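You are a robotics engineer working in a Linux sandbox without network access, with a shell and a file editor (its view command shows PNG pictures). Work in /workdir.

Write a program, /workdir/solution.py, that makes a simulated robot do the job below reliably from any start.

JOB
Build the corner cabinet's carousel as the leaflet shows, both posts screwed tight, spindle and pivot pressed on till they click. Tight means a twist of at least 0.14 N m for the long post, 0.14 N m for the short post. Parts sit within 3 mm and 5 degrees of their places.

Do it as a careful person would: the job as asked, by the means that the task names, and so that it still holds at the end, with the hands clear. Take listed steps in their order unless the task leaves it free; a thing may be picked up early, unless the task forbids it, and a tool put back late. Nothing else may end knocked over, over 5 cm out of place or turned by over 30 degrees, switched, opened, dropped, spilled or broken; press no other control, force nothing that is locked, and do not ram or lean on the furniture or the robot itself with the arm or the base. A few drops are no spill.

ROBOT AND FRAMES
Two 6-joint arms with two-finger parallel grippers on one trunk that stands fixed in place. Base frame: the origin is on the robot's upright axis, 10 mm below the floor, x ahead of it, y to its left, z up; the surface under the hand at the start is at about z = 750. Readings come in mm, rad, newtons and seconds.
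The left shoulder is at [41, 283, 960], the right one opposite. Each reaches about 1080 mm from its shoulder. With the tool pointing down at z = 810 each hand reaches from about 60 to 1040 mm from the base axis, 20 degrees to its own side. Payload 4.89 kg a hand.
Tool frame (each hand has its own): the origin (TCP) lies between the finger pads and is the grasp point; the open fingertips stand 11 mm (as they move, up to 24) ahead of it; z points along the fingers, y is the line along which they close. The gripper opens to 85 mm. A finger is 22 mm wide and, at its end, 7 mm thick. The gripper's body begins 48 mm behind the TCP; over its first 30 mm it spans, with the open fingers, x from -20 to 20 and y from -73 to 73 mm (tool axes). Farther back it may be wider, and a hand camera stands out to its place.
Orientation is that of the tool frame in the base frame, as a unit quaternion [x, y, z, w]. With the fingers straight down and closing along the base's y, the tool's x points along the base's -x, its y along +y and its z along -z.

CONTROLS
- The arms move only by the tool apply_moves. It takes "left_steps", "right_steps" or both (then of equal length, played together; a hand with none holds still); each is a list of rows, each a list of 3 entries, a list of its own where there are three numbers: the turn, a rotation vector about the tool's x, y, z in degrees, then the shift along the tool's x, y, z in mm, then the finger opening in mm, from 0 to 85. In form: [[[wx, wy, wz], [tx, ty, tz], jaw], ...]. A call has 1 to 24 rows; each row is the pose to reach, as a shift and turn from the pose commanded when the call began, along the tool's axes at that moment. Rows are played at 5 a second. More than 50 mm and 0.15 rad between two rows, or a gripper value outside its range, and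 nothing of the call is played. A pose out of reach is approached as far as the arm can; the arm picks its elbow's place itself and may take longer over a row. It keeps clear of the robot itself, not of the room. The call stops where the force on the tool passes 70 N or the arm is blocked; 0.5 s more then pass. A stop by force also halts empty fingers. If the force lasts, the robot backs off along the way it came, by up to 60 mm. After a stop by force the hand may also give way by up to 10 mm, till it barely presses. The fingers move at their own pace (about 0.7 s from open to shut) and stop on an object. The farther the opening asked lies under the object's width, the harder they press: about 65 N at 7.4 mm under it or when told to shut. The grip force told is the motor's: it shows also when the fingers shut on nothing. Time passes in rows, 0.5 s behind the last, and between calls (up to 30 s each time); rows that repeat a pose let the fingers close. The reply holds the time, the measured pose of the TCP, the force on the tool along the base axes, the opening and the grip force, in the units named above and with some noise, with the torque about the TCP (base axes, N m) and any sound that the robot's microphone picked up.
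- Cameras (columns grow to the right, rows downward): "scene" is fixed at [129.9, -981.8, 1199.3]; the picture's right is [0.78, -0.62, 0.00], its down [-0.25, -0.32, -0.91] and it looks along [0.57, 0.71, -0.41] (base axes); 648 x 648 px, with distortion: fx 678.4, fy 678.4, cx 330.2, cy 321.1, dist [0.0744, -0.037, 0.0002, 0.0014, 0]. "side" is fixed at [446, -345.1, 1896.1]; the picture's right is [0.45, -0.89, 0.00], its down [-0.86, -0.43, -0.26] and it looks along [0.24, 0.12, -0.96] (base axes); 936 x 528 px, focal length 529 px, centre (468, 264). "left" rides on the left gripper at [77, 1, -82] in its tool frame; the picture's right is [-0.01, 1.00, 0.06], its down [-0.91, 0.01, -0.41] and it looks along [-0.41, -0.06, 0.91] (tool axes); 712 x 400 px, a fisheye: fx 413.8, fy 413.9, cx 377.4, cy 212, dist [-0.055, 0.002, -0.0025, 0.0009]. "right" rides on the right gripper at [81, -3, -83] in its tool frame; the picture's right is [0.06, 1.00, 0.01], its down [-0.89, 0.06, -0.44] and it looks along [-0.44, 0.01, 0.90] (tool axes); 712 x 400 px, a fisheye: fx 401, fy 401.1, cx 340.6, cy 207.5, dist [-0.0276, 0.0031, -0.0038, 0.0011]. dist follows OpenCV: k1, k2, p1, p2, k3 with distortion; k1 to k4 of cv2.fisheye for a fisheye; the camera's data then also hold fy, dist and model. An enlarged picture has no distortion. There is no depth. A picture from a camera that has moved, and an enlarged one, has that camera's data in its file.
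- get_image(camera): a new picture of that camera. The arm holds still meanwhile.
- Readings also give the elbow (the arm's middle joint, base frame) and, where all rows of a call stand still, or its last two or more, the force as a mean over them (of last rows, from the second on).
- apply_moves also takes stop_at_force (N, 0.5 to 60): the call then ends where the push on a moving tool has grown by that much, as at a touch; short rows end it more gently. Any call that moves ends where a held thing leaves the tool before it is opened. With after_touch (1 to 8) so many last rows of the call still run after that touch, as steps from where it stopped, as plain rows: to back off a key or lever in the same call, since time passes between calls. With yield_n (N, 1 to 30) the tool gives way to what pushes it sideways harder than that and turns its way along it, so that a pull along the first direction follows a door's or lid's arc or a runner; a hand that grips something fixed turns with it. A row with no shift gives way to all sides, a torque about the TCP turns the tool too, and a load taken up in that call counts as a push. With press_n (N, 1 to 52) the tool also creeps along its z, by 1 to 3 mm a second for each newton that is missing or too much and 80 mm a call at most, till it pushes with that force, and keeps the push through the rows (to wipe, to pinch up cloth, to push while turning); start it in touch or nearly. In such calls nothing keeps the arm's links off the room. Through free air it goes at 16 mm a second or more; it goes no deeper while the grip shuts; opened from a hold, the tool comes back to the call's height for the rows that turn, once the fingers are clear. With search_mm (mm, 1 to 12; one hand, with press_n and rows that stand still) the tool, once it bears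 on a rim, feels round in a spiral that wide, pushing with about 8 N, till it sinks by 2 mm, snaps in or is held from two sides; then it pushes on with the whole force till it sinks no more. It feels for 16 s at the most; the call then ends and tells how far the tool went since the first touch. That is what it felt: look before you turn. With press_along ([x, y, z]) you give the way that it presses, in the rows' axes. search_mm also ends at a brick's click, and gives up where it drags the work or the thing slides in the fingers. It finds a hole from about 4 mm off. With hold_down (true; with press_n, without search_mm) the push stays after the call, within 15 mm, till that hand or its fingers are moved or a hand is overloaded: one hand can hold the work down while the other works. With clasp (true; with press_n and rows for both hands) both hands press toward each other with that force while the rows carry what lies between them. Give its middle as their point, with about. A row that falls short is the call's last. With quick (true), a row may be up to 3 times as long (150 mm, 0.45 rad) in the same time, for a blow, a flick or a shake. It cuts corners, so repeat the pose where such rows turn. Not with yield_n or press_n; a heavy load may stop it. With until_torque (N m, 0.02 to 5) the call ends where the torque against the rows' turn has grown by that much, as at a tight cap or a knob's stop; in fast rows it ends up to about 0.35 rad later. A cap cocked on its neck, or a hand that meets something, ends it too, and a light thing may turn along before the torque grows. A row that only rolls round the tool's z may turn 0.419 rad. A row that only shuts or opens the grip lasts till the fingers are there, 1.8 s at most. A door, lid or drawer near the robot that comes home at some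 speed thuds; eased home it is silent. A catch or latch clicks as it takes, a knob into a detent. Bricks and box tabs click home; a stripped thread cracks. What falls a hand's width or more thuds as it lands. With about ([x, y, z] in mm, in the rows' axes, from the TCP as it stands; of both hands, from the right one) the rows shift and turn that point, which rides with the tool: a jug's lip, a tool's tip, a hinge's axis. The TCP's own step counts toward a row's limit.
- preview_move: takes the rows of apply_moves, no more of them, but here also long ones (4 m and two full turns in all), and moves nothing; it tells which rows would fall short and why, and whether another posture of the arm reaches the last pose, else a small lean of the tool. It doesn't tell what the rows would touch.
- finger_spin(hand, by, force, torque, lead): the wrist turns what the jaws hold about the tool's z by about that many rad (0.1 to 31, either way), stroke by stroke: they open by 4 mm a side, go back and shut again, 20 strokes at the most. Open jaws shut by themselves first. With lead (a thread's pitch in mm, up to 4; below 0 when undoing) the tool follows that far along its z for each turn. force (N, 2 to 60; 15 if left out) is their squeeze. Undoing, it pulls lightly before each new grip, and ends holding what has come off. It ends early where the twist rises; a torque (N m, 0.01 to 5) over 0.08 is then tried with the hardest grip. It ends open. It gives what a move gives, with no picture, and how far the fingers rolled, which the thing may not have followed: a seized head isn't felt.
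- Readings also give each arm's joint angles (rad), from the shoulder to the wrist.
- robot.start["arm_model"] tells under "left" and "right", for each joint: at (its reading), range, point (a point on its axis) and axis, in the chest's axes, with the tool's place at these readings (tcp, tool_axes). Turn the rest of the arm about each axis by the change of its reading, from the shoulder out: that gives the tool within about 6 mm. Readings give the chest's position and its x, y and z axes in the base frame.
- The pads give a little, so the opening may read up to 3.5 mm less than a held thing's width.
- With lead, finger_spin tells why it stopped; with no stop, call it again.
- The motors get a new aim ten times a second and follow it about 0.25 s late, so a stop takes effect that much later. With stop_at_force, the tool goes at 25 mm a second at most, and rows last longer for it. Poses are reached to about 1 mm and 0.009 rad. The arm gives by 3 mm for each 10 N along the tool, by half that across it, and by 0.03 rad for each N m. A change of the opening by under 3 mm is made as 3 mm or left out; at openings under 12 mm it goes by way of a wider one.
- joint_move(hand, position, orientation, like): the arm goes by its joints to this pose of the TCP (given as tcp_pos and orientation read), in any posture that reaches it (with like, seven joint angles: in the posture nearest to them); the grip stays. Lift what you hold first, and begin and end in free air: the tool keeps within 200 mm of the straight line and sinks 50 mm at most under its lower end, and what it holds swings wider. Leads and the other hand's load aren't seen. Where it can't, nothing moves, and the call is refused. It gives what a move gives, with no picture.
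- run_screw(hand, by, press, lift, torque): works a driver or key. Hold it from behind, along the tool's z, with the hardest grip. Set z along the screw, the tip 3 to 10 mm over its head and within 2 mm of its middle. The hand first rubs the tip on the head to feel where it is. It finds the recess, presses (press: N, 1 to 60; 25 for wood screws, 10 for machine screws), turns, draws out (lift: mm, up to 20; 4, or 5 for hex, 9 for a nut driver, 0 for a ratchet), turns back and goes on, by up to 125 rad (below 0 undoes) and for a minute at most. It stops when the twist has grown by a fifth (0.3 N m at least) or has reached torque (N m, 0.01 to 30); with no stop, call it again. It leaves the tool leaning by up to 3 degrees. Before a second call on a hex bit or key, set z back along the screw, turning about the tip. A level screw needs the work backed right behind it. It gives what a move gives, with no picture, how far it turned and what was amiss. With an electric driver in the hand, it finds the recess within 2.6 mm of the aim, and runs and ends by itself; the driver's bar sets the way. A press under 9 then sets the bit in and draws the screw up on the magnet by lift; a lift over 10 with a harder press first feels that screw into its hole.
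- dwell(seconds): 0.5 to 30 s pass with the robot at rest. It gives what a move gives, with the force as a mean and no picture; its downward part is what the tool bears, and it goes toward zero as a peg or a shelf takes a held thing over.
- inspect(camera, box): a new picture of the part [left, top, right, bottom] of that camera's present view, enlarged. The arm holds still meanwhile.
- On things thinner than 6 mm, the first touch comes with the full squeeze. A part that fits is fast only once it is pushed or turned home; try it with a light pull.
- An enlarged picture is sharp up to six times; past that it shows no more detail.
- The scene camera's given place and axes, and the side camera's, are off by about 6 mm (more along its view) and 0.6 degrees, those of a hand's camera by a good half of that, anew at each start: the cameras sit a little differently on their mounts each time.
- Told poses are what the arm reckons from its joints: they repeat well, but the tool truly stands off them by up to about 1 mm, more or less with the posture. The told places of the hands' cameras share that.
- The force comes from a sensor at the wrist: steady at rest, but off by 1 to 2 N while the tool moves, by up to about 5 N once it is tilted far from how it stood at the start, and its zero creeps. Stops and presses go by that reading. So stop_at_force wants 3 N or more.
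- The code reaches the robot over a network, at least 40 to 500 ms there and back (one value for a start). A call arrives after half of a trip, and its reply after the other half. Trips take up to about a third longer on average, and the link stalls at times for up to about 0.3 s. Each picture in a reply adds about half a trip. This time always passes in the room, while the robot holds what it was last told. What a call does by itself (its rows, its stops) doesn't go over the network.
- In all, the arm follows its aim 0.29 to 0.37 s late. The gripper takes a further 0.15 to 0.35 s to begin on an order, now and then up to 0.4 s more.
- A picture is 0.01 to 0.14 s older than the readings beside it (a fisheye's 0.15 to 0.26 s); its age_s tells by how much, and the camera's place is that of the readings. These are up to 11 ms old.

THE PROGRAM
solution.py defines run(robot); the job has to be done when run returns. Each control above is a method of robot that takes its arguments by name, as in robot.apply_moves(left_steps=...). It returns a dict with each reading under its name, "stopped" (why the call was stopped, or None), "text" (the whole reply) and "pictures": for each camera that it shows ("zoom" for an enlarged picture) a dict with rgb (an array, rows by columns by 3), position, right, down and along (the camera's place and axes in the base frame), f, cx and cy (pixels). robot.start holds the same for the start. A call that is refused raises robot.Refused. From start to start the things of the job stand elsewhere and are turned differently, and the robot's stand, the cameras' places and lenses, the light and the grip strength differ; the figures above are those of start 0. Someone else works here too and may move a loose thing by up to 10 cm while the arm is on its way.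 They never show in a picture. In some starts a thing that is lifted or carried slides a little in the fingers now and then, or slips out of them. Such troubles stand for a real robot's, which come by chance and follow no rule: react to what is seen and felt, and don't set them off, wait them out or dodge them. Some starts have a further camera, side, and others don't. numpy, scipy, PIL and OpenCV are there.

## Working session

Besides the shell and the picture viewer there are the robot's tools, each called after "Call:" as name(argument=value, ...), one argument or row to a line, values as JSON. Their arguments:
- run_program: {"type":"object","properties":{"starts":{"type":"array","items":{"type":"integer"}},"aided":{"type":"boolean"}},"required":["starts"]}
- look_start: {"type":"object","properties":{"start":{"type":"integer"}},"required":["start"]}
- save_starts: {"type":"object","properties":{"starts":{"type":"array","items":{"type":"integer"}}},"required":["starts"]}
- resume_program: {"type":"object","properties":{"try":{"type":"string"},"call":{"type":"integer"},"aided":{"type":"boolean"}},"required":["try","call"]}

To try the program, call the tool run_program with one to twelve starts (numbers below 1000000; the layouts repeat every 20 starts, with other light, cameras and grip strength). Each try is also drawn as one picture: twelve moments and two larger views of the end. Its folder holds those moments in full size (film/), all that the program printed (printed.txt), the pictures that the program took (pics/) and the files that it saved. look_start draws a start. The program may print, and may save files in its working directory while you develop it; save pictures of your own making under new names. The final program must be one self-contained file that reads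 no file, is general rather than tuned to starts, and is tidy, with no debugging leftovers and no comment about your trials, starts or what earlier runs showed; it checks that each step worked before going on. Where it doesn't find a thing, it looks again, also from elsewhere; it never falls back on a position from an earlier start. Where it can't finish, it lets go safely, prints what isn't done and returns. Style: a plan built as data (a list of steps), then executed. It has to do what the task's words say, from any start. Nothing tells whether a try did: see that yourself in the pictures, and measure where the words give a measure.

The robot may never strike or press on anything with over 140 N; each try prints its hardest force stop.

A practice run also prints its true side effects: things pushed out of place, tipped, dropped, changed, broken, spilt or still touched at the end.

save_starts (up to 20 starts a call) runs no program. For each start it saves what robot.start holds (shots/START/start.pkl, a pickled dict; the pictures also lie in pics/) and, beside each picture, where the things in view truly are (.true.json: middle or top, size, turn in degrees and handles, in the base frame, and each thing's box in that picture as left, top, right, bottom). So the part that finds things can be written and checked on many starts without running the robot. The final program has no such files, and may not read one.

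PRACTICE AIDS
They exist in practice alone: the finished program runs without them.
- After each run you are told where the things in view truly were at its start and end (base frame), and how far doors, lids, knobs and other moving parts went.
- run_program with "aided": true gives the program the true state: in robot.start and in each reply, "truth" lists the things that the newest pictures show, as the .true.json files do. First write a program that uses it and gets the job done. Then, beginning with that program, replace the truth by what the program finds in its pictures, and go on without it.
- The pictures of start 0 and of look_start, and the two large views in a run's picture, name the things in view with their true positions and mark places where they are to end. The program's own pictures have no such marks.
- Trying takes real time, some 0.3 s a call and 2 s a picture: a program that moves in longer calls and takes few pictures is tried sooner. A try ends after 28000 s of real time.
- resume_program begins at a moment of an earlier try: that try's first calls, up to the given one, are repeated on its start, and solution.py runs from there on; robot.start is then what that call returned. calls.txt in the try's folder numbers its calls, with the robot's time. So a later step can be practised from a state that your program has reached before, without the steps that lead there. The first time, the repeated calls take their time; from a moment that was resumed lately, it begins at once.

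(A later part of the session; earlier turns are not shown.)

```bash
cd /workdir && cat src/c_arm.py src/d_bench.py
```

```text
# -------------------------------------------------------------------- arms

DOWN = np.diag([-1.0, 1.0, -1.0])
WIDEST = 85.0
ROLL_LIMIT = 168.0
BODY = Shape(tubes=[(0, 39, -165, -98)], boxes=[((20, -19, -116), (95, 19, -82)), ((-54, -20, -122), (-20, 20, -85))])


def attitude(yaw, tilt, lean=0.0):
    """Tool axes with the fingers tilted from straight down toward the heading yaw, the camera under them."""
    return Rotation.from_euler("ZYX", (yaw, -tilt, lean), degrees=True).as_matrix() @ DOWN


def angles(pose):
    """Yaw, tilt and lean of a tool pose."""
    return Rotation.from_matrix(pose.rot @ DOWN).as_euler("ZYX", degrees=True) * (1, -1, 1)


def sweep(start, end, step, laps=0, turn=7.5):
    """Tool poses on the straight way from start to end, yawing by laps more full turns."""
    first = angles(start)
    change = wrap(angles(end) - first) + (360 * laps, 0, 0)
    count = int(np.ceil(max(length(end.pos - start.pos) / step, length(change) / turn, 1)))
    return [Pose(start.pos + share * (end.pos - start.pos), attitude(*(first + share * change)))
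            for share in np.arange(1, count + 1) / count]


def fingertip(opening):
    """How far the fingertips stand ahead of the TCP."""
    return np.sqrt(57.15 ** 2 - (opening / 2 - 5.8) ** 2) - 32.8


@functools.lru_cache(None)
def fingers(opening):
    """Pads, finger links and palm in the tool's axes; the pads come first."""
    half, tip = opening / 2, fingertip(opening)
    boxes = [((-11, half, tip - 38), (11, half + 7.5, tip)),
             ((-8, half + 7.5, tip - 38), (8, half + 12, tip - 16)),
             ((-18, half + 3, -50), (18, half + 29, tip - 41)),
             ((-18, 0, -100), (18, max(60, half + 29), -50))]
    return Shape(boxes=[np.multiply(box, (1, side, 1)) for box in boxes for side in (1, -1)])


@functools.lru_cache(None)
def hand_balls(opening):
    """Rows of centre and radius that cover the hand, in the tool's axes."""
    points = np.vstack([fingers(opening).skin, BODY.skin])
    pads = sum(len(box_skin(*box)) for box in fingers(opening).boxes[:2])
    return np.c_[points, np.where(np.arange(len(points)) < pads, 0.0, 3.0)]


class Arm:
    """One arm with its gripper and camera."""

    def __init__(self, robot, side):
        self.robot, self.side, self.reply = robot, side, robot.start
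        model = robot.start["arm_model"][side]
        points, across = np.array(model["point"]), np.array(model["axis"][1])
        self.shoulder = robot.start["chest position"] + points[0] @ np.array(robot.start["chest axes"])
        self.offset = (points[6] - points[0]) @ across
        self.upper, self.fore = length(np.cross(np.diff(points[[0, 3, 4]], axis=0), across))
        self.wrist, self.hand = np.abs(np.array(model["axis"][5:]) @ (model["tcp"] - points[5]))
        self.lens = robot.start["pictures"][side]
        first = View(self.lens)
        self.camera = Pose(first.eye, first.rot).carried(self.told, ORIGIN)
        self.error = np.zeros(8)  # of the camera's place and axes, and of two wrist joints
        self.white = None
        self.barred = []  # places of the wrist at which the arm would have met the robot itself
        self.aim = self.pose  # the commanded pose, which rows start from
        self.jaw = min(WIDEST, self.read("opening"))
        self.load = None  # the held part, in the tool's axes
        self.clicks = 0  # heard since it took that part
        self.source = None  # that part as it rested before
        self.doubtful = False  # whether that part may lie otherwise in the fingers than thought

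    def read(self, name):
        return np.asarray(self.reply[f"{self.side}_{name}"], float)

    @property
    def told(self):
        return Pose(self.read("tcp_pos"), Rotation.from_quat(self.read("orientation")).as_matrix())

    @property
    def pose(self):
        """Where the tool truly is."""
        return self.told.bent(self.hinges(self.told), self.error[6:])

    def to_tell(self, pose):
        """What the arm has to be told for the tool to get to pose."""
        return pose.bent(self.hinges(pose), -self.error[6:])

    def set_error(self, error):
        self.aim, self.error = self.aim.bent(self.hinges(self.aim), (error - self.error)[6:]), error

    @property
    def opening(self):
        return float(np.clip(self.read("opening"), 0, WIDEST))

    @property
    def held(self):
        return self.load.carried(ORIGIN, self.pose)

    def take_on(self, part, source, doubtful):
        """Note that the fingers now hold the part."""
        self.load = replace(part.carried(self.pose, ORIGIN), sunk=0.0)
        self.clicks, self.source, self.doubtful = 0, source, doubtful

    def grips(self, width):
        return max(1.0, width - 5) < self.opening < width + 2.5 and self.read("grip_force") > 6

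    def bearing(self, point):
        """The yaw at which the wrist is in the middle of its range over point."""
        way = point - self.shoulder
        return heading(way) - np.degrees(np.arcsin(np.clip(self.offset / length(way[:2]), -1, 1)))

    def wrist_axes(self, pose):
        """The wrist's centre and the axes of its first and second joint."""
        centre = pose.pos - self.hand * pose.rot[:, 2]
        across = yawed(self.bearing(centre))[:, 1]
        return centre, across, unit(np.cross(pose.rot[:, 2], across))

    def hinges(self, pose):
        centre, across, bend = self.wrist_axes(pose)
        return [(bend, centre), (across, centre - self.wrist * bend)]

    def roll(self, pose):
        """The last joint's angle, which grows with the yaw."""
        x, y, _ = self.wrist_axes(pose)[2] @ pose.rot
        return heading((-x, -y))

    def links(self, pose):
        """Rows of centre and radius that cover the arm with the tool at pose; None if it can't get there."""
        centre, across, bend = self.wrist_axes(pose)
        knuckle = centre - self.wrist * bend
        wrist = knuckle - self.offset * across
        span = length(wrist - self.shoulder)
        if (not 200 < span < self.upper + self.fore - 5 or length((centre - self.shoulder)[:2]) < 240
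                or length(centre[:2]) < 250 or any(length(centre - place) < 45 for place in self.barred)
                or abs(pose.rot[:, 2] @ across) > 0.92 or abs(self.roll(pose)) > ROLL_LIMIT):
            return None
        along = (self.upper ** 2 - self.fore ** 2 + span ** 2) / (2 * span)
        way = unit(wrist - self.shoulder)
        elbow = self.shoulder + way * along + np.cross(way, across) * np.sqrt(self.upper ** 2 - along ** 2)
        bones = [(self.shoulder + self.offset * across, elbow + self.offset * across, 62), (elbow, wrist, 55),
                 (wrist, knuckle, 52), (knuckle - 20 * bend, centre, 50),
                 (centre - 20 * pose.rot[:, 2], centre + 70 * pose.rot[:, 2], 46)]
        return np.vstack([np.c_[np.linspace(a, b, 9), np.full(9, radius)] for a, b, radius in bones])

    def balls(self, pose, opening, load):
        """Rows of centre and radius that cover hand, load and arm; None if it can't get there."""
        links = self.links(pose)
        if links is None:
            return None
        balls = hand_balls(round(opening))
        if load is not None:
            balls = np.vstack([balls, np.pad(load.skin, ((0, 0), (0, 1)))])
        return np.vstack([np.c_[pose.pos + balls[:, :3] @ pose.rot.T, balls[:, 3]], links])

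    def solids(self, pose):
        """The fingers and the load, with the tool at pose."""
        things = [Part(ORIGIN.pos, ORIGIN.rot, "fingers", fingers(round(self.opening))), self.load]
        return [thing.carried(ORIGIN, pose) for thing in things if thing is not None]

    def call(self, name, **arguments):
        try:
            reply = getattr(self.robot, name)(**arguments)
        except self.robot.Refused as refusal:
            raise Trouble(f"a call was refused: {refusal}") from refusal
        if f"{self.side}_tcp_pos" in reply:
            self.reply = reply
        self.clicks += bool(re.search(r"heard:.*(click|snap)", reply["text"]))
        return reply

    def play(self, poses, jaw=None, **options):
        """Go through the poses, one a row; gives why the arm stopped short, or None."""
        self.jaw = self.jaw if jaw is None else float(np.clip(jaw, 0, WIDEST))
        for first in range(0, len(poses), 24):
            batch = poses[first:first + 24]
            steps = [self.to_tell(pose).carried(self.to_tell(self.aim), ORIGIN) for pose in batch]
            rows = [[rotation_vector(step.rot).tolist(), step.pos.tolist(), float(self.jaw)] for step in steps]
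            reply = self.call("apply_moves", **{f"{self.side}_steps": rows}, **options)
            stopped = reply["stopped"] or ("out of reach" if "out of reach" in reply["text"] else None)
            self.aim = self.pose if stopped else batch[-1]
            if "would meet" in reply["text"]:
                self.barred.append(self.wrist_axes(self.pose)[0])
            if self.load is not None and (self.opening < 1.0 or "left the tool" in (stopped or "")):
                lost, self.load = self.held, None
                raise Missing(lost)
            if stopped:
                return stopped
        return None

    def glide(self, poses, jaw=None):
        """Go through poses in free air."""
        stopped = self.play(poses, jaw)
        if stopped:
            raise Trouble(f"the {self.side} arm was stopped: {stopped}")
        # At rest in free air the tool is where it is commanded, but for noise.
        share = 0.3 if length(self.pose.pos - self.aim.pos) < 2 else 1.0
        turn = rotation_vector(self.pose.rot @ self.aim.rot.T)
        self.aim = self.aim.turned(share * turn, self.aim.pos).shifted(share * (self.pose.pos - self.aim.pos))

    def set_jaw(self, jaw):
        self.play([self.aim] * 2, jaw)

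    def viewpoint(self, point, yaw, tilt, distance):
        """The tool pose from which the camera sees point, clear of the fingers, at this distance."""
        rot = attitude(yaw, tilt)
        return Pose(point - rot @ (self.camera.pos + self.camera.rot @ unit(np.array([0, -0.1, 1])) * distance), rot)

    def look(self, point, radius, blockers=()):
        """An enlarged picture of what is within radius of point."""
        camera = self.camera.carried(ORIGIN, self.pose)
        way = (point - camera.pos) @ camera.rot
        angle = np.arctan2(length(way[:2]), way[2])
        angle *= 1 + self.lens["dist"] @ angle ** np.array([2, 4, 6, 8])
        middle = (self.lens["cx"], self.lens["cy"]) + self.lens["f"] * angle * unit(way[:2])
        half = max(30, self.lens["f"] * np.arctan(radius / length(way)))
        size = self.lens["rgb"].shape[1::-1]
        middle = np.clip(middle, 0, size)
        box = np.clip([middle - half, middle + half], 0, size).astype(int).ravel().tolist()
        time.sleep(0.5)  # pictures are older than the readings, so let the arm come to rest first
        picture = self.call("inspect", camera=self.side, box=box)["pictures"]["zoom"]
        view = View(picture, [*blockers, *self.solids(self.pose)], self.white, point, radius, self.hinges(self.told))
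        return view.corrected(self.error)


# ------------------------------------------------- the bench and ways over it

NEAR = 40.0  # clearances beyond this are all as good


class Bench:
    """What is known to be on the bench, and how to move the arms over it."""

    def __init__(self, robot):
        self.arms = [Arm(robot, "left"), Arm(robot, "right")]
        self.level, self.scale = 745.0, 1.0  # both are measured in the survey
        self.forward = 0.0  # heading toward the back of the bench
        self.fixtures = []  # trays and leaflet
        self.loose = []  # parts still to be built in
        self.built = []  # the carousel so far, base first
        self.clearings = []  # where the shelves lay at first
        self.pending = None  # the loose part that has been put in its place, but not yet checked
        self.sought = []  # kinds of part for which the whole bench has been searched in vain
        self.failed = []  # tool poses at which a grasp or a push has not worked

    @property
    def parts(self):
        return self.fixtures + self.loose + self.built

    def vacant(self, subject):
        """Places on the bench with free room all round for subject."""
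        return [place for place in self.clearings if all(part.distance(place) > 80 for part in self.besides(subject))]

    def of_kind(self, *kinds):
        return [part for part in self.parts if part.kind in kinds]

    def besides(self, subject):
        return [part for part in self.parts if part is not subject]

    def other(self, arm):
        return self.arms[1 - self.arms.index(arm)]

    def arms_for(self, point):
        """Both arms, the nearer first."""
        return sorted(self.arms, key=lambda arm: length(point - arm.shoulder))

    def nearest_hand(self, point):
        """The arm whose hand is empty and nearest to point."""
        return min(self.arms, key=lambda arm: (arm.load is not None, length(arm.aim.pos - point)))

    def model(self, kind, pos, rot=np.eye(3), sunk=0.0):
        return Part(np.asarray(pos, float), rot, kind, SHAPES[kind], self.scale, sunk)

    def misgivings(self, pose):
        """The cost of trying a tool pose that has failed before."""
        return sum(300 for other in self.failed
                   if length(other.pos - pose.pos) + length(rotation_vector(other.rot.T @ pose.rot)) < 15)

    def room(self, arm, pose, opening=None, ignore=(), bare=False):
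        """The least clearance of arm, hand and load with the tool at pose; below zero if that won't do."""
        balls = arm.balls(pose, arm.opening if opening is None else opening, None if bare else arm.load)
        if balls is None:
            return -np.inf
        centres, radii = balls[:, :3], balls[:, 3]
        gaps = [NEAR, (centres[:, 2] - radii).min() - self.level]
        for part in self.parts:
            near = length(centres - part.middle) < part.radius + radii + NEAR
            if part.upright:
                near &= centres[:, 2] < part.top[2] + radii + NEAR
            if near.any() and part not in ignore:
                gaps.append((part.distance(centres[near]) - radii[near]).min())
        other = self.other(arm)
        theirs = other.balls(other.aim, other.opening, other.load)
        if theirs is not None and length(other.aim.pos - pose.pos) < 800:
            ours, theirs = (rows[(rows[:, 3] > 9) | (np.arange(len(rows)) % 13 == 0)] for rows in (balls, theirs))
            gaps.append((cdist(ours[:, :3], theirs[:, :3]) - 1.25 * (ours[:, 3:] + theirs[:, 3])).min() - 15)
        return min(gaps)

    def detours(self, arm, start, goal):
        """Lists of poses by way of which the tool might get from start to goal, the shortest first."""
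        home = np.append(arm.shoulder[:2] + unit((goal.pos - arm.shoulder)[:2]) * 560, 0)
        far = length((goal.pos - start.pos)[:2]) > 160
        lowest = max(start.pos[2], goal.pos[2], self.level + 150 * far)
        options = [] if far else [(-1, [])]
        for lift in (0, 50, 110, 190, 280):
            firsts, lasts = ([(pull, Pose(np.append((end.pos + pull * (home - end.pos))[:2], lowest + lift), end.rot))
                              for pull in (0, 0.25, 0.6, 1)] for end in (start, goal))
            for (pull, first), (more, last) in itertools.product(firsts, lasts):
                effort = lift + 150 * (pull + more)
                hanging = Pose((first.pos + last.pos) / 2, attitude(arm.bearing(home), 0))
                options += [(effort, [first, last]), (effort + 300, [first, hanging, last])]
        return [between for _, between in sorted(options, key=lambda option: option[0])]

    def explore(self, arm, start, goal, clear):
        """Such lists of poses, found by trying poses at random from both ends; clear tests a leg."""
        dice = np.random.default_rng(0)
        heads, tails = [[start]], [[goal]]
        for paths in (heads, tails) * 150:
            place = paths[dice.integers(len(paths))][-1].pos + dice.normal(50 * UP, 90)
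            via = Pose(place, attitude(arm.bearing(place) + dice.normal(0, 35), dice.uniform(0, 45)))
            for ends in (heads, tails):
                ends.sort(key=lambda path: length(path[-1].pos - place) + 60 * len(path))
            head = next(([*path, via] for path in heads[:3] if clear(path[-1], via)), None)
            tail = next(([*path, via] for path in tails[:3] if clear(via, path[-1])), None)
            if head and tail:
                yield head[1:] + tail[-2:0:-1]
            heads += [head] if head else []
            tails += [tail] if tail else []

    def route(self, arm, goal, thorough=False):
        """Tool poses that lead to goal well clear of everything, or None."""
        start = arm.aim
        ends = [(start, max(-10, self.room(arm, start))), (goal, self.room(arm, goal))]

        def leg(margin, growth, first, last):
            swing = arm.roll(last) - arm.roll(first) - wrap(angles(last) - angles(first))[0]
            poses = sweep(first, last, 45 if arm.load is None else 32, round(swing / 360))
            for index in np.argsort((np.arange(len(poses)) + 1) * 0.618 % 1):
                wanted = min(margin, *(room - 3 + growth * length(poses[index].pos - end.pos) for end, room in ends))
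                if max(-10, self.room(arm, poses[index])) < wanted:
                    return None
            return [*poses, last]

        wide, narrow = (functools.cache(functools.partial(leg, *margins)) for margins in ((25, 0.2), (12, 0.04)))
        detours = self.detours(arm, start, goal)
        ways = [(wide, detours), (narrow, detours), (narrow, self.explore(arm, start, goal, narrow) if thorough else ())]
        for clear, options in ways if ends[1][1] >= 0 else ():
            for between in options:
                pairs = [(first, last) for first, last in itertools.pairwise([start, *between, goal])
                         if length(last.pos - first.pos) > 0.01 or last.rot is not first.rot]
                if all(clear(*pair) for pair in pairs[-1:] + pairs[:-1]):
                    return [pose for pair in pairs for pose in clear(*pair)] or [goal]
        return None

    def travel(self, arm, goal, jaw=None):
        poses = self.route(arm, goal, thorough=True)
        if poses is None:
            raise Trouble(f"no clear way for the {arm.side} arm")
        arm.glide(poses, jaw)

    def parking(self, arm):
        """A pose out of the way, on the arm's own side."""
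        place = np.array([arm.shoulder[0] + 330, arm.shoulder[1] * 1.25, self.level + 400])
        return Pose(place, attitude(arm.bearing(place), 0))

    def park(self, arm):
        if length(arm.aim.pos - self.parking(arm).pos) > 20:
            self.travel(arm, self.parking(arm))

    @contextlib.contextmanager
    def supposing_parked(self, arm):
        aim, arm.aim = arm.aim, self.parking(arm)
        try:
            yield
        finally:
            arm.aim = aim

    def glance(self, arm, point, radius, turn=0, tilt=0, distance=480):
        """A picture of what is within radius of point from high above it, as nearly as the arm gets there."""
        for more, yaw in itertools.product((0, 10, 20, 30, 40), (self.forward, arm.bearing(point))):
            pose = arm.viewpoint(point, yaw + turn, tilt + more, distance)
            if self.room(arm, pose) > 25:
                self.travel(arm, pose, WIDEST)
                return arm.look(point, radius, self.parts)
        raise Trouble(f"the {arm.side} camera can't get a view")

    def glances(self, point, radius):
        """Pictures of that stretch of the bench from two sides, by the nearest free hand that gets them."""
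        for arm in self.arms_for(point):
            with contextlib.suppress(Trouble):
                if arm.load is None:
                    self.park(self.other(arm))
                    arm.set_jaw(WIDEST)
                    return self.watch(arm, point, radius, tilts=(-15, 0, 18, 36))
        raise Trouble("no camera can get a view")

    def screens(self, arm, subject):
        """What may hide subject from the arm's camera, apart from its own fingers."""
        other = self.other(arm)
        hand = [Part(other.aim.pos, other.aim.rot, "hand", shape) for shape in (BODY, fingers(round(other.opening)))]
        return self.besides(subject) + hand

    def best_viewpoint(self, arm, point, distance, subject, tilts, taken):
        """A pose near the present one that shows subject at point, from another side than the views taken."""
        marks = point + level_grid(distance / 5, distance / 10)
        if subject is not None:
            marks = subject.world(subject.shape.edges[:, :3][subject.shape.edges[:, 2] >= subject.sunk])
            marks = marks[np.argsort(length(marks - point))[:120:3]]
        options = []
        for turn, tilt, stretch in itertools.product(range(-150, 151, 15), tilts, (1, 1.3, 1.7)):
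            pose = arm.viewpoint(point, arm.bearing(point) + turn, tilt, distance * stretch)
            eye = arm.camera.carried(ORIGIN, pose).pos
            if all(unit(eye - point) @ unit(view.eye - point) < 0.85 for view in taken):
                effort = length(pose.pos - arm.aim.pos) / 6 + abs(arm.roll(pose) - arm.roll(arm.aim))
                options.append((effort + abs(turn) / 2 + abs(tilt) + 250 * (stretch - 1), pose, eye))
        best, least = None, np.inf
        blockers = self.screens(arm, subject)
        for cost, pose, eye in sorted(options, key=lambda option: option[0]):
            if cost < least and self.room(arm, pose) > 12:
                cost += 400 * (1 - in_sight(marks, eye, blockers + arm.solids(pose)).mean())
                if cost < least and self.route(arm, pose):
                    best, least = pose, cost
        return best

    def watch(self, arm, point, radius, subject=None, tilts=(0, 18, 36, 50)):
        """Pictures of what is within radius of point, from two different sides."""
        views, distance = [], np.clip(2.4 * radius, 210, 460)
        for _ in range(2):
            pose = self.best_viewpoint(arm, point, distance, subject, tilts, views)
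            if pose is None and not views:
                self.park(arm)
                pose = self.best_viewpoint(arm, point, distance, subject, tilts, views)
            if pose is None:
                break
            self.travel(arm, pose)
            views.append(arm.look(point, radius, self.screens(arm, subject)))
        if not views:
            raise Trouble(f"the {arm.side} camera can't get a view")
        return views
```

```bash
cd /workdir && cat src/a_shapes.py src/b_vision.py
```

```text
"""Build the corner cabinet's carousel.

The hand cameras are calibrated on a shelf, every part is found by fitting its
shape to the edges in their pictures, and the leaflet's steps (PLAN, at the end)
are then carried out and checked one by one.  Lengths are in mm, angles in
degrees and forces in N unless a name says otherwise.
"""
import contextlib
import copy
import functools
import itertools
import re
import time
from dataclasses import dataclass, replace

import cv2
import numpy as np
from scipy.optimize import least_squares
from scipy.spatial.distance import cdist
from scipy.spatial.transform import Rotation

UP = np.array([0.0, 0.0, 1.0])


class Trouble(Exception):
    """A step did not work; it may work when tried again."""


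class Missing(Trouble):
    """A part is not where it was thought to be."""

    def __init__(self, part):
        super().__init__(f"the {part.kind} is not where it was")
        self.part = part


# ---------------------------------------------------------------- geometry

def rotation(vector):
    """Matrix of a rotation vector given in degrees."""
    return cv2.Rodrigues(np.radians(np.asarray(vector, float)))[0]


def rotation_vector(matrix):
    return np.degrees(Rotation.from_matrix(matrix).as_rotvec())


def yawed(angle):
    return rotation(UP * angle)


def heading(vector):
    return float(np.degrees(np.arctan2(vector[1], vector[0])))


def wrap(angle, period=360.0):
    return (angle + period / 2) % period - period / 2


def length(vectors):
    return np.linalg.norm(vectors, axis=-1)


def unit(vectors):
    return vectors / np.maximum(length(vectors), 1e-9)[..., None]


def level_grid(reach, step):
    """Level offsets on a square grid round zero."""
    line = step * np.arange(-round(reach / step), round(reach / step) + 1)
    x, y = np.meshgrid(line, line)
    return np.c_[x.ravel(), y.ravel(), np.zeros(x.size)]


def spaced(low, high, step):
    """Even steps from low to high, none longer than step."""
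    return np.linspace(low, high, int(np.ceil(abs(high - low) / step)) + 1)


@dataclass(eq=False)
class Pose:
    """A place, and axes as the columns of rot."""
    pos: np.ndarray
    rot: np.ndarray

    def shifted(self, shift):
        return replace(self, pos=self.pos + shift)

    def turned(self, turn, about):
        spin = rotation(turn)
        return replace(self, pos=about + spin @ (self.pos - about), rot=spin @ self.rot)

    def bent(self, hinges, turns):
        """Turned about each of the hinges, which are pairs of axis and point."""
        pose = self
        for (axis, point), turn in zip(hinges, turns):
            pose = pose.turned(axis * turn, point)
        return pose

    def carried(self, source, target):
        """Where it gets to by riding on a frame that moves from source to target."""
        spin = target.rot @ source.rot.T
        return replace(self, pos=target.pos + spin @ (self.pos - source.pos), rot=spin @ self.rot)

    def put(self, other):
        self.pos, self.rot = other.pos, other.rot


ORIGIN = Pose(np.zeros(3), np.eye(3))


# ------------------------------------------------------------------ shapes

def circle_edge(radius, z):
    """Rows of point and tangent along a level circle."""
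    angle = np.linspace(0, 2 * np.pi, int(np.clip(radius * 3.2, 24, 128)), endpoint=False) + 0.02
    cos, sin = np.cos(angle), np.sin(angle)
    return np.c_[radius * cos, radius * sin, np.full_like(cos, z), -sin, cos, 0 * cos]


def circles(*rings):
    return [circle_edge(radius, z) for radius, z in rings]


def line_edge(start, end):
    """Rows of point and tangent along a straight edge."""
    start, end = np.asarray(start, float), np.asarray(end, float)
    count = int(np.clip(length(end - start) / 2.5, 3, 36))
    share = (np.arange(count)[:, None] + 1) / (count + 1)
    return np.c_[start + share * (end - start), np.tile(unit(end - start), (count, 1))]


def prism_edges(corners, depth):
    """Edges of a polygon drawn out along the vector depth."""
    front = np.asarray(corners, float)
    back = front + depth
    pairs = [*zip(front, back), *zip(front, np.roll(front, 1, 0)), *zip(back, np.roll(back, 1, 0))]
    return [line_edge(a, b) for a, b in pairs if length(a - b) > 1.5]


def plate_edges(x, y, z):
    return prism_edges([(-x, -y, 0), (x, -y, 0), (x, y, 0), (-x, y, 0)], (0, 0, z))


def box_skin(low, high):
    """Points all over a box."""
    points = np.stack(np.meshgrid(*(spaced(a, b, 8) for a, b in zip(low, high))), -1).reshape(-1, 3)
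    return points[((points == low) | (points == high)).any(1)]


def tube_skin(inner, outer, low, high):
    """Points all over a tube, short of its bore."""
    rings = {(r, z) for r in spaced(inner, outer, 15)[1:] for z in (low, high)}
    rings |= {(outer, z) for z in spaced(low, high, 12)}
    return np.vstack([circle_edge(*ring)[::2, :3] for ring in sorted(rings)])


class Shape:
    """A solid at nominal size, z up from its foot.

    tubes are (inner radius, outer radius, z from, z to), boxes (corner, corner),
    edges the visible lines beyond the tubes' own, and patches points at which
    its colour shows from above.
    """

    def __init__(self, tubes=(), boxes=(), edges=(), colour=None, patches=(), period=None):
        self.tubes = tubes
        self.boxes = [np.sort(np.asarray(box, float), axis=0) for box in boxes]
        self.colour = colour
        self.patches = np.asarray(patches, float)
        self.period = period  # turn about z after which it looks the same; None if round
        rims = {(r, z) for tube in tubes for r in tube[:2] for z in tube[2:] if r}
        self.edges = np.vstack([np.zeros((0, 6)), *edges, *circles(*sorted(rims))])
        self.skin = np.vstack([*(tube_skin(*tube) for tube in tubes), *(box_skin(*box) for box in self.boxes)])
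        self.height = np.append(self.skin[:, 2], self.edges[:, 2]).max()
        self.marks = self.skin[np.linspace(0, len(self.skin) - 1, 83).astype(int)]  # a few points all over it
        self.radius = length(self.skin - UP * self.height / 2).max()

    def outline(self, eye):
        """Edges, and the flanks of the round walls as seen from eye."""
        rows = [self.edges]
        for _, radius, low, high in self.tubes:
            if high - low > 6 and length(eye[:2]) > 1.5 * radius:
                spread = np.degrees(np.arccos(radius / length(eye[:2])))
                for side in (-spread, spread):
                    foot = yawed(heading(eye) + side)[:, 0] * radius
                    rows.append(line_edge(foot + UP * low, foot + UP * high))
        return np.vstack(rows)

    def hides(self, points, eye, skin=0.15):
        """Which of the points it hides from eye."""
        ray = eye - points + 1e-9
        hidden = np.zeros(len(points), bool)
        nearest = -(points[:, :2] * ray[:, :2]).sum(1) / (ray[:, :2] ** 2).sum(1)
        for inner, outer, low, high in self.tubes:
            span = (np.array([[low + skin], [high - skin]]) - points[:, 2]) / ray[:, 2]
            first, last = np.clip(np.sort(span, axis=0), 0, 1)
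            stops = np.stack([first, last, np.clip(nearest, first, last)])
            radii = length(points[:, :2] + stops[..., None] * ray[:, :2])
            hidden |= (last > first) & (radii.min(0) < outer - skin) & (radii.max(0) > inner + skin)
        for low, high in self.boxes:
            span = np.sort([(low + skin - points) / ray, (high - skin - points) / ray], axis=0)
            hidden |= np.maximum(span[0].max(1), 0) < np.minimum(span[1].min(1), 1)
        return hidden

    def distance(self, points):
        """Distance of the points from the surface, below zero inside."""
        radius, z = length(points[..., :2]), points[..., 2]
        gaps = [np.stack([np.maximum(radius - outer, (inner or -outer) - radius),
                          np.maximum(z - high, low - z)], -1) for inner, outer, low, high in self.tubes]
        gaps += [np.maximum(low - points, points - high) for low, high in self.boxes]
        return np.min([length(np.maximum(g, 0)) + np.minimum(g.max(-1), 0) for g in gaps], axis=0)


def round_patches(radius, z):
    return [yawed(angle)[:, 0] * radius + UP * z for angle in range(0, 360, 72)]


def shelf_shape(rim=True):
    """A round tray with four pairs of flared ribs at its hub and four at its rim."""
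    edges, boxes = [], []
    profile = [(2.35, 3.2), (5.45, 3.2), (5.45, 30.3), (4.3, 30.3), (2.35, 24.2)]
    for quarter, start, side in itertools.product(range(4), (24, 126.8) if rim else (24,), (-1, 1)):
        turn = yawed(90 * quarter)
        edges += prism_edges([turn @ (start, side * y, z) for y, z in profile], turn @ (10, 0, 0))
        boxes.append((turn @ (start, side * 2.35, 3), turn @ (start + 10, side * 5.45, 27)))
    tubes = [(13.1, 24.4, 3.2, 40), (136.6, 139.6, 0, 35), (13.1, 136.6, 0, 3.2)]
    return Shape(tubes if rim else tubes[:1], boxes, edges, "pale", round_patches(70, 3), period=90)


def divider_shape():
    half = [(55.2, 0), (55.2, 36), (42.1, 36), (34.9, 54)]
    corners = [(x, -2, z) for x, z in half] + [(-x, -2, z) for x, z in half[::-1]]
    return Shape([], [((-55.2, -2, 0), (55.2, 2, 36)), ((-38, -2, 35), (38, 2, 45)), ((-35, -2, 35), (35, 2, 54))],
                 prism_edges(corners, (0, 4, 0)), "teal",
                 [(x, 0, 52) for x in (-30, -15, 0, 15, 30)], period=180)


SHAPES = {
    "base": Shape([(0, 45, 18, 21), (0, 5, 32, 43.5)], [((-100, -100, 0), (100, 100, 18))],
                  plate_edges(100, 100, 18) + circles((4, 46)), "pale", round_patches(75, 18), period=90),
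    "tray": Shape([], [((-75, -185, 0), (75, 185, 22))], plate_edges(75, 185, 22), "warm",
                  [(x, y, 22) for x in (-60, 60) for y in (-165, 0, 165)], period=180),
    "leaflet": Shape([], [((-148, -210, -60), (148, 210, 1))], plate_edges(148, 210, 1), period=180),
    "long post": Shape([(5, 12.5, 0, 18), (0, 12.5, 18, 168.5), (0, 5, 170, 183.5)], [], circles((11, 170), (4, 186)),
                       "steel", round_patches(8.5, 170)),
    "short post": Shape([(5, 12.5, 0, 18), (0, 12.5, 18, 64), (9.6, 12.5, 64, 84)], [], circles((8, 82.6)),
                        "steel", round_patches(10.5, 84)),
    "bearing": Shape([(14.6, 25.7, 0, 10)], [], circles((13.1, 8.6)), "warm", round_patches(20, 10)),
    "lock ring": Shape([(14.6, 30.8, 0, 12)], [], circles((13.1, 10.6)), "dark", round_patches(23, 12)),
    "sleeve": Shape([(14.6, 16.9, 0, 100)], [], circles((13.1, 98.6)), "dark", round_patches(12, 98)),
    "spindle": Shape([(0, 7.8, 1.5, 16), (0, 11.5, 16, 40), (0, 6, 40, 50.5)], [], circles((6.3, 0), (4.5, 52)),
                     "dark", round_patches(7, 36)),
    "pivot": Shape([(6, 13, 0, 18), (0, 21, 18, 23)], [], [], "pale", round_patches(14, 23)),
    "shelf": shelf_shape(),
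    "divider": divider_shape(),
}


@dataclass(eq=False)
class Part(Pose):
    """A shape at a place; pos is its foot, and so much of it is sunk out of sight."""
    kind: str
    shape: Shape
    scale: float = 1.0
    sunk: float = 0.0

    def world(self, points):
        return self.pos + self.scale * np.asarray(points, float) @ self.rot.T

    def local(self, points):
        return (points - self.pos) @ self.rot / self.scale

    def at(self, z):
        """The point on its axis at nominal height z."""
        return self.world(UP * z)

    @property
    def middle(self):
        return self.at(self.shape.height / 2)

    @property
    def top(self):
        return self.at(self.shape.height)

    @property
    def radius(self):
        return self.scale * self.shape.radius

    @property
    def upright(self):
        return self.rot[2, 2] > 0.9

    @property
    def askew(self):
        """Whether it neither stands nor lies level."""
        return np.abs(self.rot[2]).max() < 0.9999

    @property
    def skin(self):
        return self.world(self.shape.skin)

    @property
    def marks(self):
        """A few points all over what is not sunk."""
        return self.world(self.shape.marks[self.shape.marks[:, 2] >= self.sunk]) + UP

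    def moved(self, shift=(0, 0, 0), turn=(0, 0, 0)):
        """A copy, turned about its middle and shifted."""
        return self.turned(turn, self.middle).shifted(shift)

    def distance(self, points):
        return self.scale * self.shape.distance(self.local(points))

    def hides(self, points, eye):
        if not len(points) or length(np.cross(unit(points - eye), self.middle - eye)).min() > self.radius:
            return np.zeros(len(points), bool)
        return self.shape.hides(self.local(points), self.local(eye))

# ------------------------------------------------------------------ vision

# Ranges of warmth (log of red over blue, against a shelf's) and of brightness
# (against the picture's median) that a colour may show.
COLOURS = {
    "teal": ((-9.0, -0.3), (0.0, 9.0)),
    "dark": ((-0.6, 0.3), (0.0, 0.85)),
    "pale": ((-0.35, 0.25), (0.55, 9.0)),
    "steel": ((-0.45, 0.35), (0.2, 9.0)),
    "warm": ((0.2, 9.0), (0.2, 9.0)),
}


def sample(image, pixels):
    """Image values at pixel positions, zero outside it."""
    flat = pixels.reshape(-1, 2).astype(np.float32)
    rows = np.pad(flat, ((0, 512 - len(flat) % 512), (0, 0))).reshape(-1, 512, 2)
    values = cv2.remap(image, rows, None, cv2.INTER_LINEAR)
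    return values.reshape(-1, *image.shape[2:])[:len(flat)].reshape(*pixels.shape[:-1], *image.shape[2:])


def in_sight(points, eye, blockers):
    """Which of the points none of the blockers hides from eye."""
    free = np.ones(len(points), bool)
    for solid in blockers:
        free[free] = ~solid.hides(points[free], eye)
    return free


class View:
    """An undistorted picture, its camera's place and its edges."""

    def __init__(self, picture, blockers=(), white=None, point=None, radius=None, hinges=()):
        self.point, self.radius = point, radius  # what it was aimed at
        self.eye = np.asarray(picture["position"], float)
        self.rot = Rotation.from_matrix(np.c_[picture["right"], picture["down"], picture["along"]]).as_matrix()
        self.focal = picture["f"]
        self.centre = np.array([picture["cx"], picture["cy"]])
        self.hinges = hinges  # the wrist joints that carry the camera
        self.blockers = list(blockers)  # parts that may hide what is looked for
        self.white = white  # warmth of a shelf in this camera
        self.rgb = cv2.GaussianBlur(np.asarray(picture["rgb"], np.float32), (0, 0), 0.9)
        gx, gy = (cv2.Sobel(self.rgb, cv2.CV_32F, *order, scale=1 / 8) for order in ((1, 0), (0, 1)))
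        self.energy = (gx * gx + gy * gy).mean(2)
        self.slant = np.dstack([(gx * gx - gy * gy).mean(2), 2 * (gx * gy).mean(2)])
        self.grain = max(0.7, 1.8 * float(np.sqrt(np.median(self.energy))))
        self.brightness = float(np.median(self.rgb.mean(2)))
        self.fields = {}

    def corrected(self, error):
        """The same picture with the camera shifted and turned in its own axes, and the wrist bent."""
        camera = Pose(self.eye + self.rot @ error[:3], self.rot @ rotation(error[3:6])).bent(self.hinges, error[6:])
        view = copy.copy(self)
        view.eye, view.rot = camera.pos, camera.rot
        return view

    def project(self, points):
        seen = (points - self.eye) @ self.rot
        return self.centre + self.focal * seen[..., :2] / np.maximum(seen[..., 2:], 1.0)

    def inside(self, pixels):
        return ((pixels > 3) & (pixels < np.array(self.rgb.shape[1::-1]) - 4)).all(-1)

    def shows(self, points):
        return self.inside(self.project(points)) & in_sight(points, self.eye, self.blockers)

    def pixel_size(self, points):
        return np.maximum((points - self.eye) @ self.rot[:, 2], 1.0) / self.focal

    def warmth(self, points):
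        rgb = sample(self.rgb, self.project(points)) + 6
        return np.log(rgb[..., 0] / rgb[..., 2])

    def colour_share(self, part, shifts=np.zeros((1, 3))):
        """For each shift of the part, the share of its patches that show its colour."""
        patches = part.shape.patches
        if not part.upright and part.shape.period is None:
            patches = UP * part.shape.height * np.linspace(0.15, 0.85, 5)[:, None]
        points = part.world(patches) + shifts[:, None]
        pixels = self.project(points)
        good = self.inside(pixels)
        if self.white is not None:
            shades = self.warmth(points) - self.white, sample(self.rgb, pixels).mean(-1) / self.brightness
            for shade, (low, high) in zip(shades, COLOURS[part.shape.colour]):
                good &= (low < shade) & (shade < high)
        return good.mean(1)

    def outline(self, part, alone=False):
        """Points of the part's visible edges, in its own axes, and their normals in the picture."""
        rows = part.shape.outline(part.local(self.eye))
        rows = rows[rows[:, 2] >= part.sunk - 0.01]
        if not alone:
            rows = rows[self.shows(part.world(rows[:, :3]))]
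        rows = rows[~part.hides(part.world(rows[:, :3]), self.eye)]
        points = rows[:, :3]
        along = unit(self.project(part.world(points + 0.1 * rows[:, 3:])) - self.project(part.world(points)))
        return points, along[:, ::-1] * (1, -1)

    def agreement(self, part, shifts, step, most=400, alone=False):
        """For each shift of the part, how well the picture's edges run along its outline."""
        blur = round(float(np.clip(0.45 * step / self.pixel_size(part.middle), 0.5, 6)) * 2) / 2
        if blur not in self.fields:
            field = self.slant / (self.energy + 4 * self.grain ** 2)[..., None]
            self.fields[blur] = cv2.GaussianBlur(field, (0, 0), blur)
        points, normals = self.outline(part, alone)
        if len(points) < 12:
            return np.zeros(len(shifts))
        chosen = np.linspace(0, len(points) - 1, min(most, len(points))).astype(int)
        nx, ny = normals[chosen].T
        found = sample(self.fields[blur], self.project(part.world(points[chosen]) + shifts[:, None]))
        return (found[..., 0] @ (nx * nx - ny * ny) + found[..., 1] @ (2 * nx * ny)) / len(chosen)

    def match(self, part, reach):
        """Pair outline points with edges up to reach away.

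        Gives the paired points, their normals, the edges' pixels and how many points were tried.
        """
        points, normals = self.outline(part)
        span = int(np.clip(reach / self.pixel_size(part.middle), 2, 40)) + 1
        offsets = np.arange(-span, span + 1.0)
        pixels = self.project(part.world(points))
        lines = pixels[:, None] + offsets[:, None] * normals[:, None]
        nx, ny = normals.T[..., None]
        slant, energy = sample(self.slant, lines), sample(self.energy, lines)
        across = slant[..., 0] * (nx * nx - ny * ny) + slant[..., 1] * 2 * nx * ny
        strength = np.sqrt(np.maximum(across, 0))
        before, here, after = strength[:, :-2], strength[:, 1:-1], strength[:, 2:]
        peak = (here >= before) & (here > after) & (here > self.grain) & (across > 0.6 * energy)[:, 1:-1]
        merit = peak * np.sqrt(here) * np.exp(-(offsets[1:-1] / span) ** 2 * 1.5)
        rows = np.flatnonzero(peak.any(1))
        best = rows, merit[rows].argmax(1)
        fine = 0.5 * (before[best] - after[best]) / (before[best] - 2 * here[best] + after[best])
        found = pixels[rows] + normals[rows] * (offsets[best[1] + 1] + fine)[:, None]
        return points[rows], normals[rows], found, len(points)

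    def misfit(self, part, points, normals, found):
        """Distances of paired points from their edges, in units of what is to be expected."""
        world = part.world(points)
        return ((self.project(world) - found) * normals).sum(1) / np.hypot(0.5, 0.15 / self.pixel_size(world))

    def support(self, part):
        """The share of the part's outline that lies on edges of the picture."""
        *pairs, tried = self.match(part, 0.5)
        return float((np.abs(self.misfit(part, *pairs)) < 2.5).sum() / max(tried, 30))


def fit(model, sigma, reaches=(1.5, 1.0, 0.6, 0.5)):
    """The parameters that lay the outlines onto the edges.

    model maps parameters to pairs of view and part; sigma is how far from zero each may well be.
    """
    sigma = np.asarray(sigma, float)
    x = np.zeros(len(sigma))
    for reach in reaches:
        pairs = [view.match(part, reach)[:3] for view, part in model(x)]
        worth = np.concatenate([np.full(len(p[0]), 25 / max(len(p[0]), 60)) for p in pairs])

        def misfit(x):
            return np.concatenate([view.misfit(part, *p) for (view, part), p in zip(model(x), pairs)])

        errors = misfit(x)
        slopes = np.stack([(misfit(x + 1e-3 * axis) - errors) / 1e-3 for axis in np.eye(len(x))], 1)
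        step = np.zeros(len(x))
        for tolerance in np.geomspace(max(4 * reach, 1.5), 1.2, 5):
            weighted = slopes.T * (worth / (1 + ((errors + slopes @ step) / tolerance) ** 2))
            step = -np.linalg.solve(weighted @ slopes + np.diag(sigma ** -2), weighted @ errors + x / sigma ** 2)
        x += step
    return x


def turn_shows(part, axis=UP):
    """Whether a turn about axis changes the part's looks."""
    return part.shape.period is not None or abs(part.rot[:, 2] @ axis) < 0.98


def turn_step(part, step, axis=UP):
    """The turn about axis that moves the part's ends by about step."""
    ends = part.world(part.shape.marks) - part.middle
    return np.degrees(1.5 * step / length(np.cross(ends, axis)).max())


def settle(views, part, rise=0.05, reaches=(1.5, 1.0, 0.6, 0.5)):
    """Fit a part that is nearly in place; rise is how uncertain its height is."""
    sigma = [5, 5, 3, 3, 3, 3] if part.askew and len(views) > 1 else [5, 5, rise, 0.01, 0.01, 0.01 + 5 * turn_shows(part)]
    x = fit(lambda x: [(view, part.moved(x[:3], x[3:])) for view in views], sigma, reaches)
    return part.moved(x[:3], x[3:])


def best_match(views, options, shifts, step, most=400):
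    """The one of the optional parts, at the one of the shifts, that agrees best with the views."""
    scores = np.array([sum(view.agreement(option, shifts, step, most) for view in views) for option in options])
    option, shift = np.unravel_index(scores.argmax(), scores.shape)
    return options[option].shifted(shifts[shift])


def snap(views, part, reach, swing=0.0, plane=np.eye(3)):
    """Find a part that has slid by up to reach, and turned by up to swing, in the x-y plane of these axes."""
    finest = max(0.4, 0.8 * views[0].pixel_size(part.middle))
    axis = plane[:, 2]
    while True:
        step = max(reach / 10, finest)
        turn = turn_step(part, step, axis)
        count = int(np.ceil(swing / turn)) if turn_shows(part, axis) else 0
        options = [part.moved(turn=axis * turn * i) for i in range(-count, count + 1)]
        part = best_match(views, options, level_grid(reach, step) @ plane.T, step)
        if step <= finest:
            return part
        reach, swing = 2 * step, min(swing, 1.5 * turn)


def tumble(views, part, steps=(4, 2.5, 1.5, 1)):
    """Find a part that looks about right in the first view, but may lean and lie higher or lower."""
    dice = np.random.default_rng(0)
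    ray = unit(views[0].eye - part.middle)
    shifts = (level_grid(2, 1)[:, None] + ray * np.arange(-7, 8)[:, None]).reshape(-1, 3)
    for step in steps:
        turns = dice.normal(0, 3 * step, (60, 3))
        options = [part.moved(turn=turn - 0.8 * ray * (turn @ ray)) for turn in turns]
        part = best_match(views, [part, *options], step * shifts, step, 100)
    return part


def backing(views, part):
    return float(np.mean([view.support(part) for view in views]))


def pinpoint(views, part, reach, swing=0.0, rise=0.0):
    """Find a part within reach, swing and rise of its place; gives its support, and the part."""
    options = [settle(views, snap(views, part.shifted(UP * lift), reach, swing), 0.3 + rise / 3, reaches=(1, 0.6, 0.4))
               for lift in spaced(-rise, rise, 1.5)]
    return max(((backing(views, option), option) for option in options), key=lambda pair: pair[0])


def hunt(view, model, reach, count, allowed=lambda places: np.True_):
    """The likeliest parts, with their support, that rest as model does at allowed places within reach of it."""
    step = max(1.2, 2 * view.pixel_size(model.middle), model.radius / 40)
    swing = turn_step(model, 1.3 * step)
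    turns = np.arange(0, model.shape.period if model.upright else 360, swing) if turn_shows(model) else [0]
    cell = level_grid(22 * step, step)
    hits = []
    for offset in level_grid(reach, 45 * step):
        part = model.shifted(offset)
        near = cell[view.inside(view.project(part.middle + cell)) & (length(offset + cell) < reach)]
        if len(near) and model.kind not in ("base", "tray"):
            near = near[view.colour_share(centre_patch(part) if turn_shows(part) else part, near) > 0.55]
        if len(near):
            near = near[allowed(part.middle + near) & view.shows(part.middle + 3 * UP + near)]
        for turn in turns if len(near) else []:
            option = part.moved(turn=UP * turn)
            shifts = near[view.colour_share(option, near) > 0.55]
            if len(shifts):
                scores = view.agreement(option, shifts, step, most=80, alone=True)
                hits += [(scores[i], option, shifts[i]) for i in np.argsort(-scores)[:25]]
    places, found = np.zeros((0, 3)), []
    for _, option, shift in sorted(hits, key=lambda hit: -hit[0])[:3000]:
        if len(found) < count and not (length(places - option.pos - shift) < max(8 + 2 * step, model.radius / 3)).any():
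            places = np.vstack([places, option.pos + shift])
            found.append(settle([view], snap([view], option.shifted(shift), 2 * step, swing), reaches=(1, 0.5)))
    rated = [(view.support(part), part) for part in found if view.colour_share(part)[0] > 0.55]
    return sorted(rated, key=lambda pair: -pair[0])


def centre_patch(part):
    """The part with a single colour patch, on the vertical through its middle."""
    height = part.world(part.shape.patches)[:, 2].mean() if part.upright else part.middle[2]
    shape = copy.copy(part.shape)
    shape.patches, shape.period = part.local(np.array([[*part.middle[:2], height]])), 360
    return replace(part, shape=shape)
```

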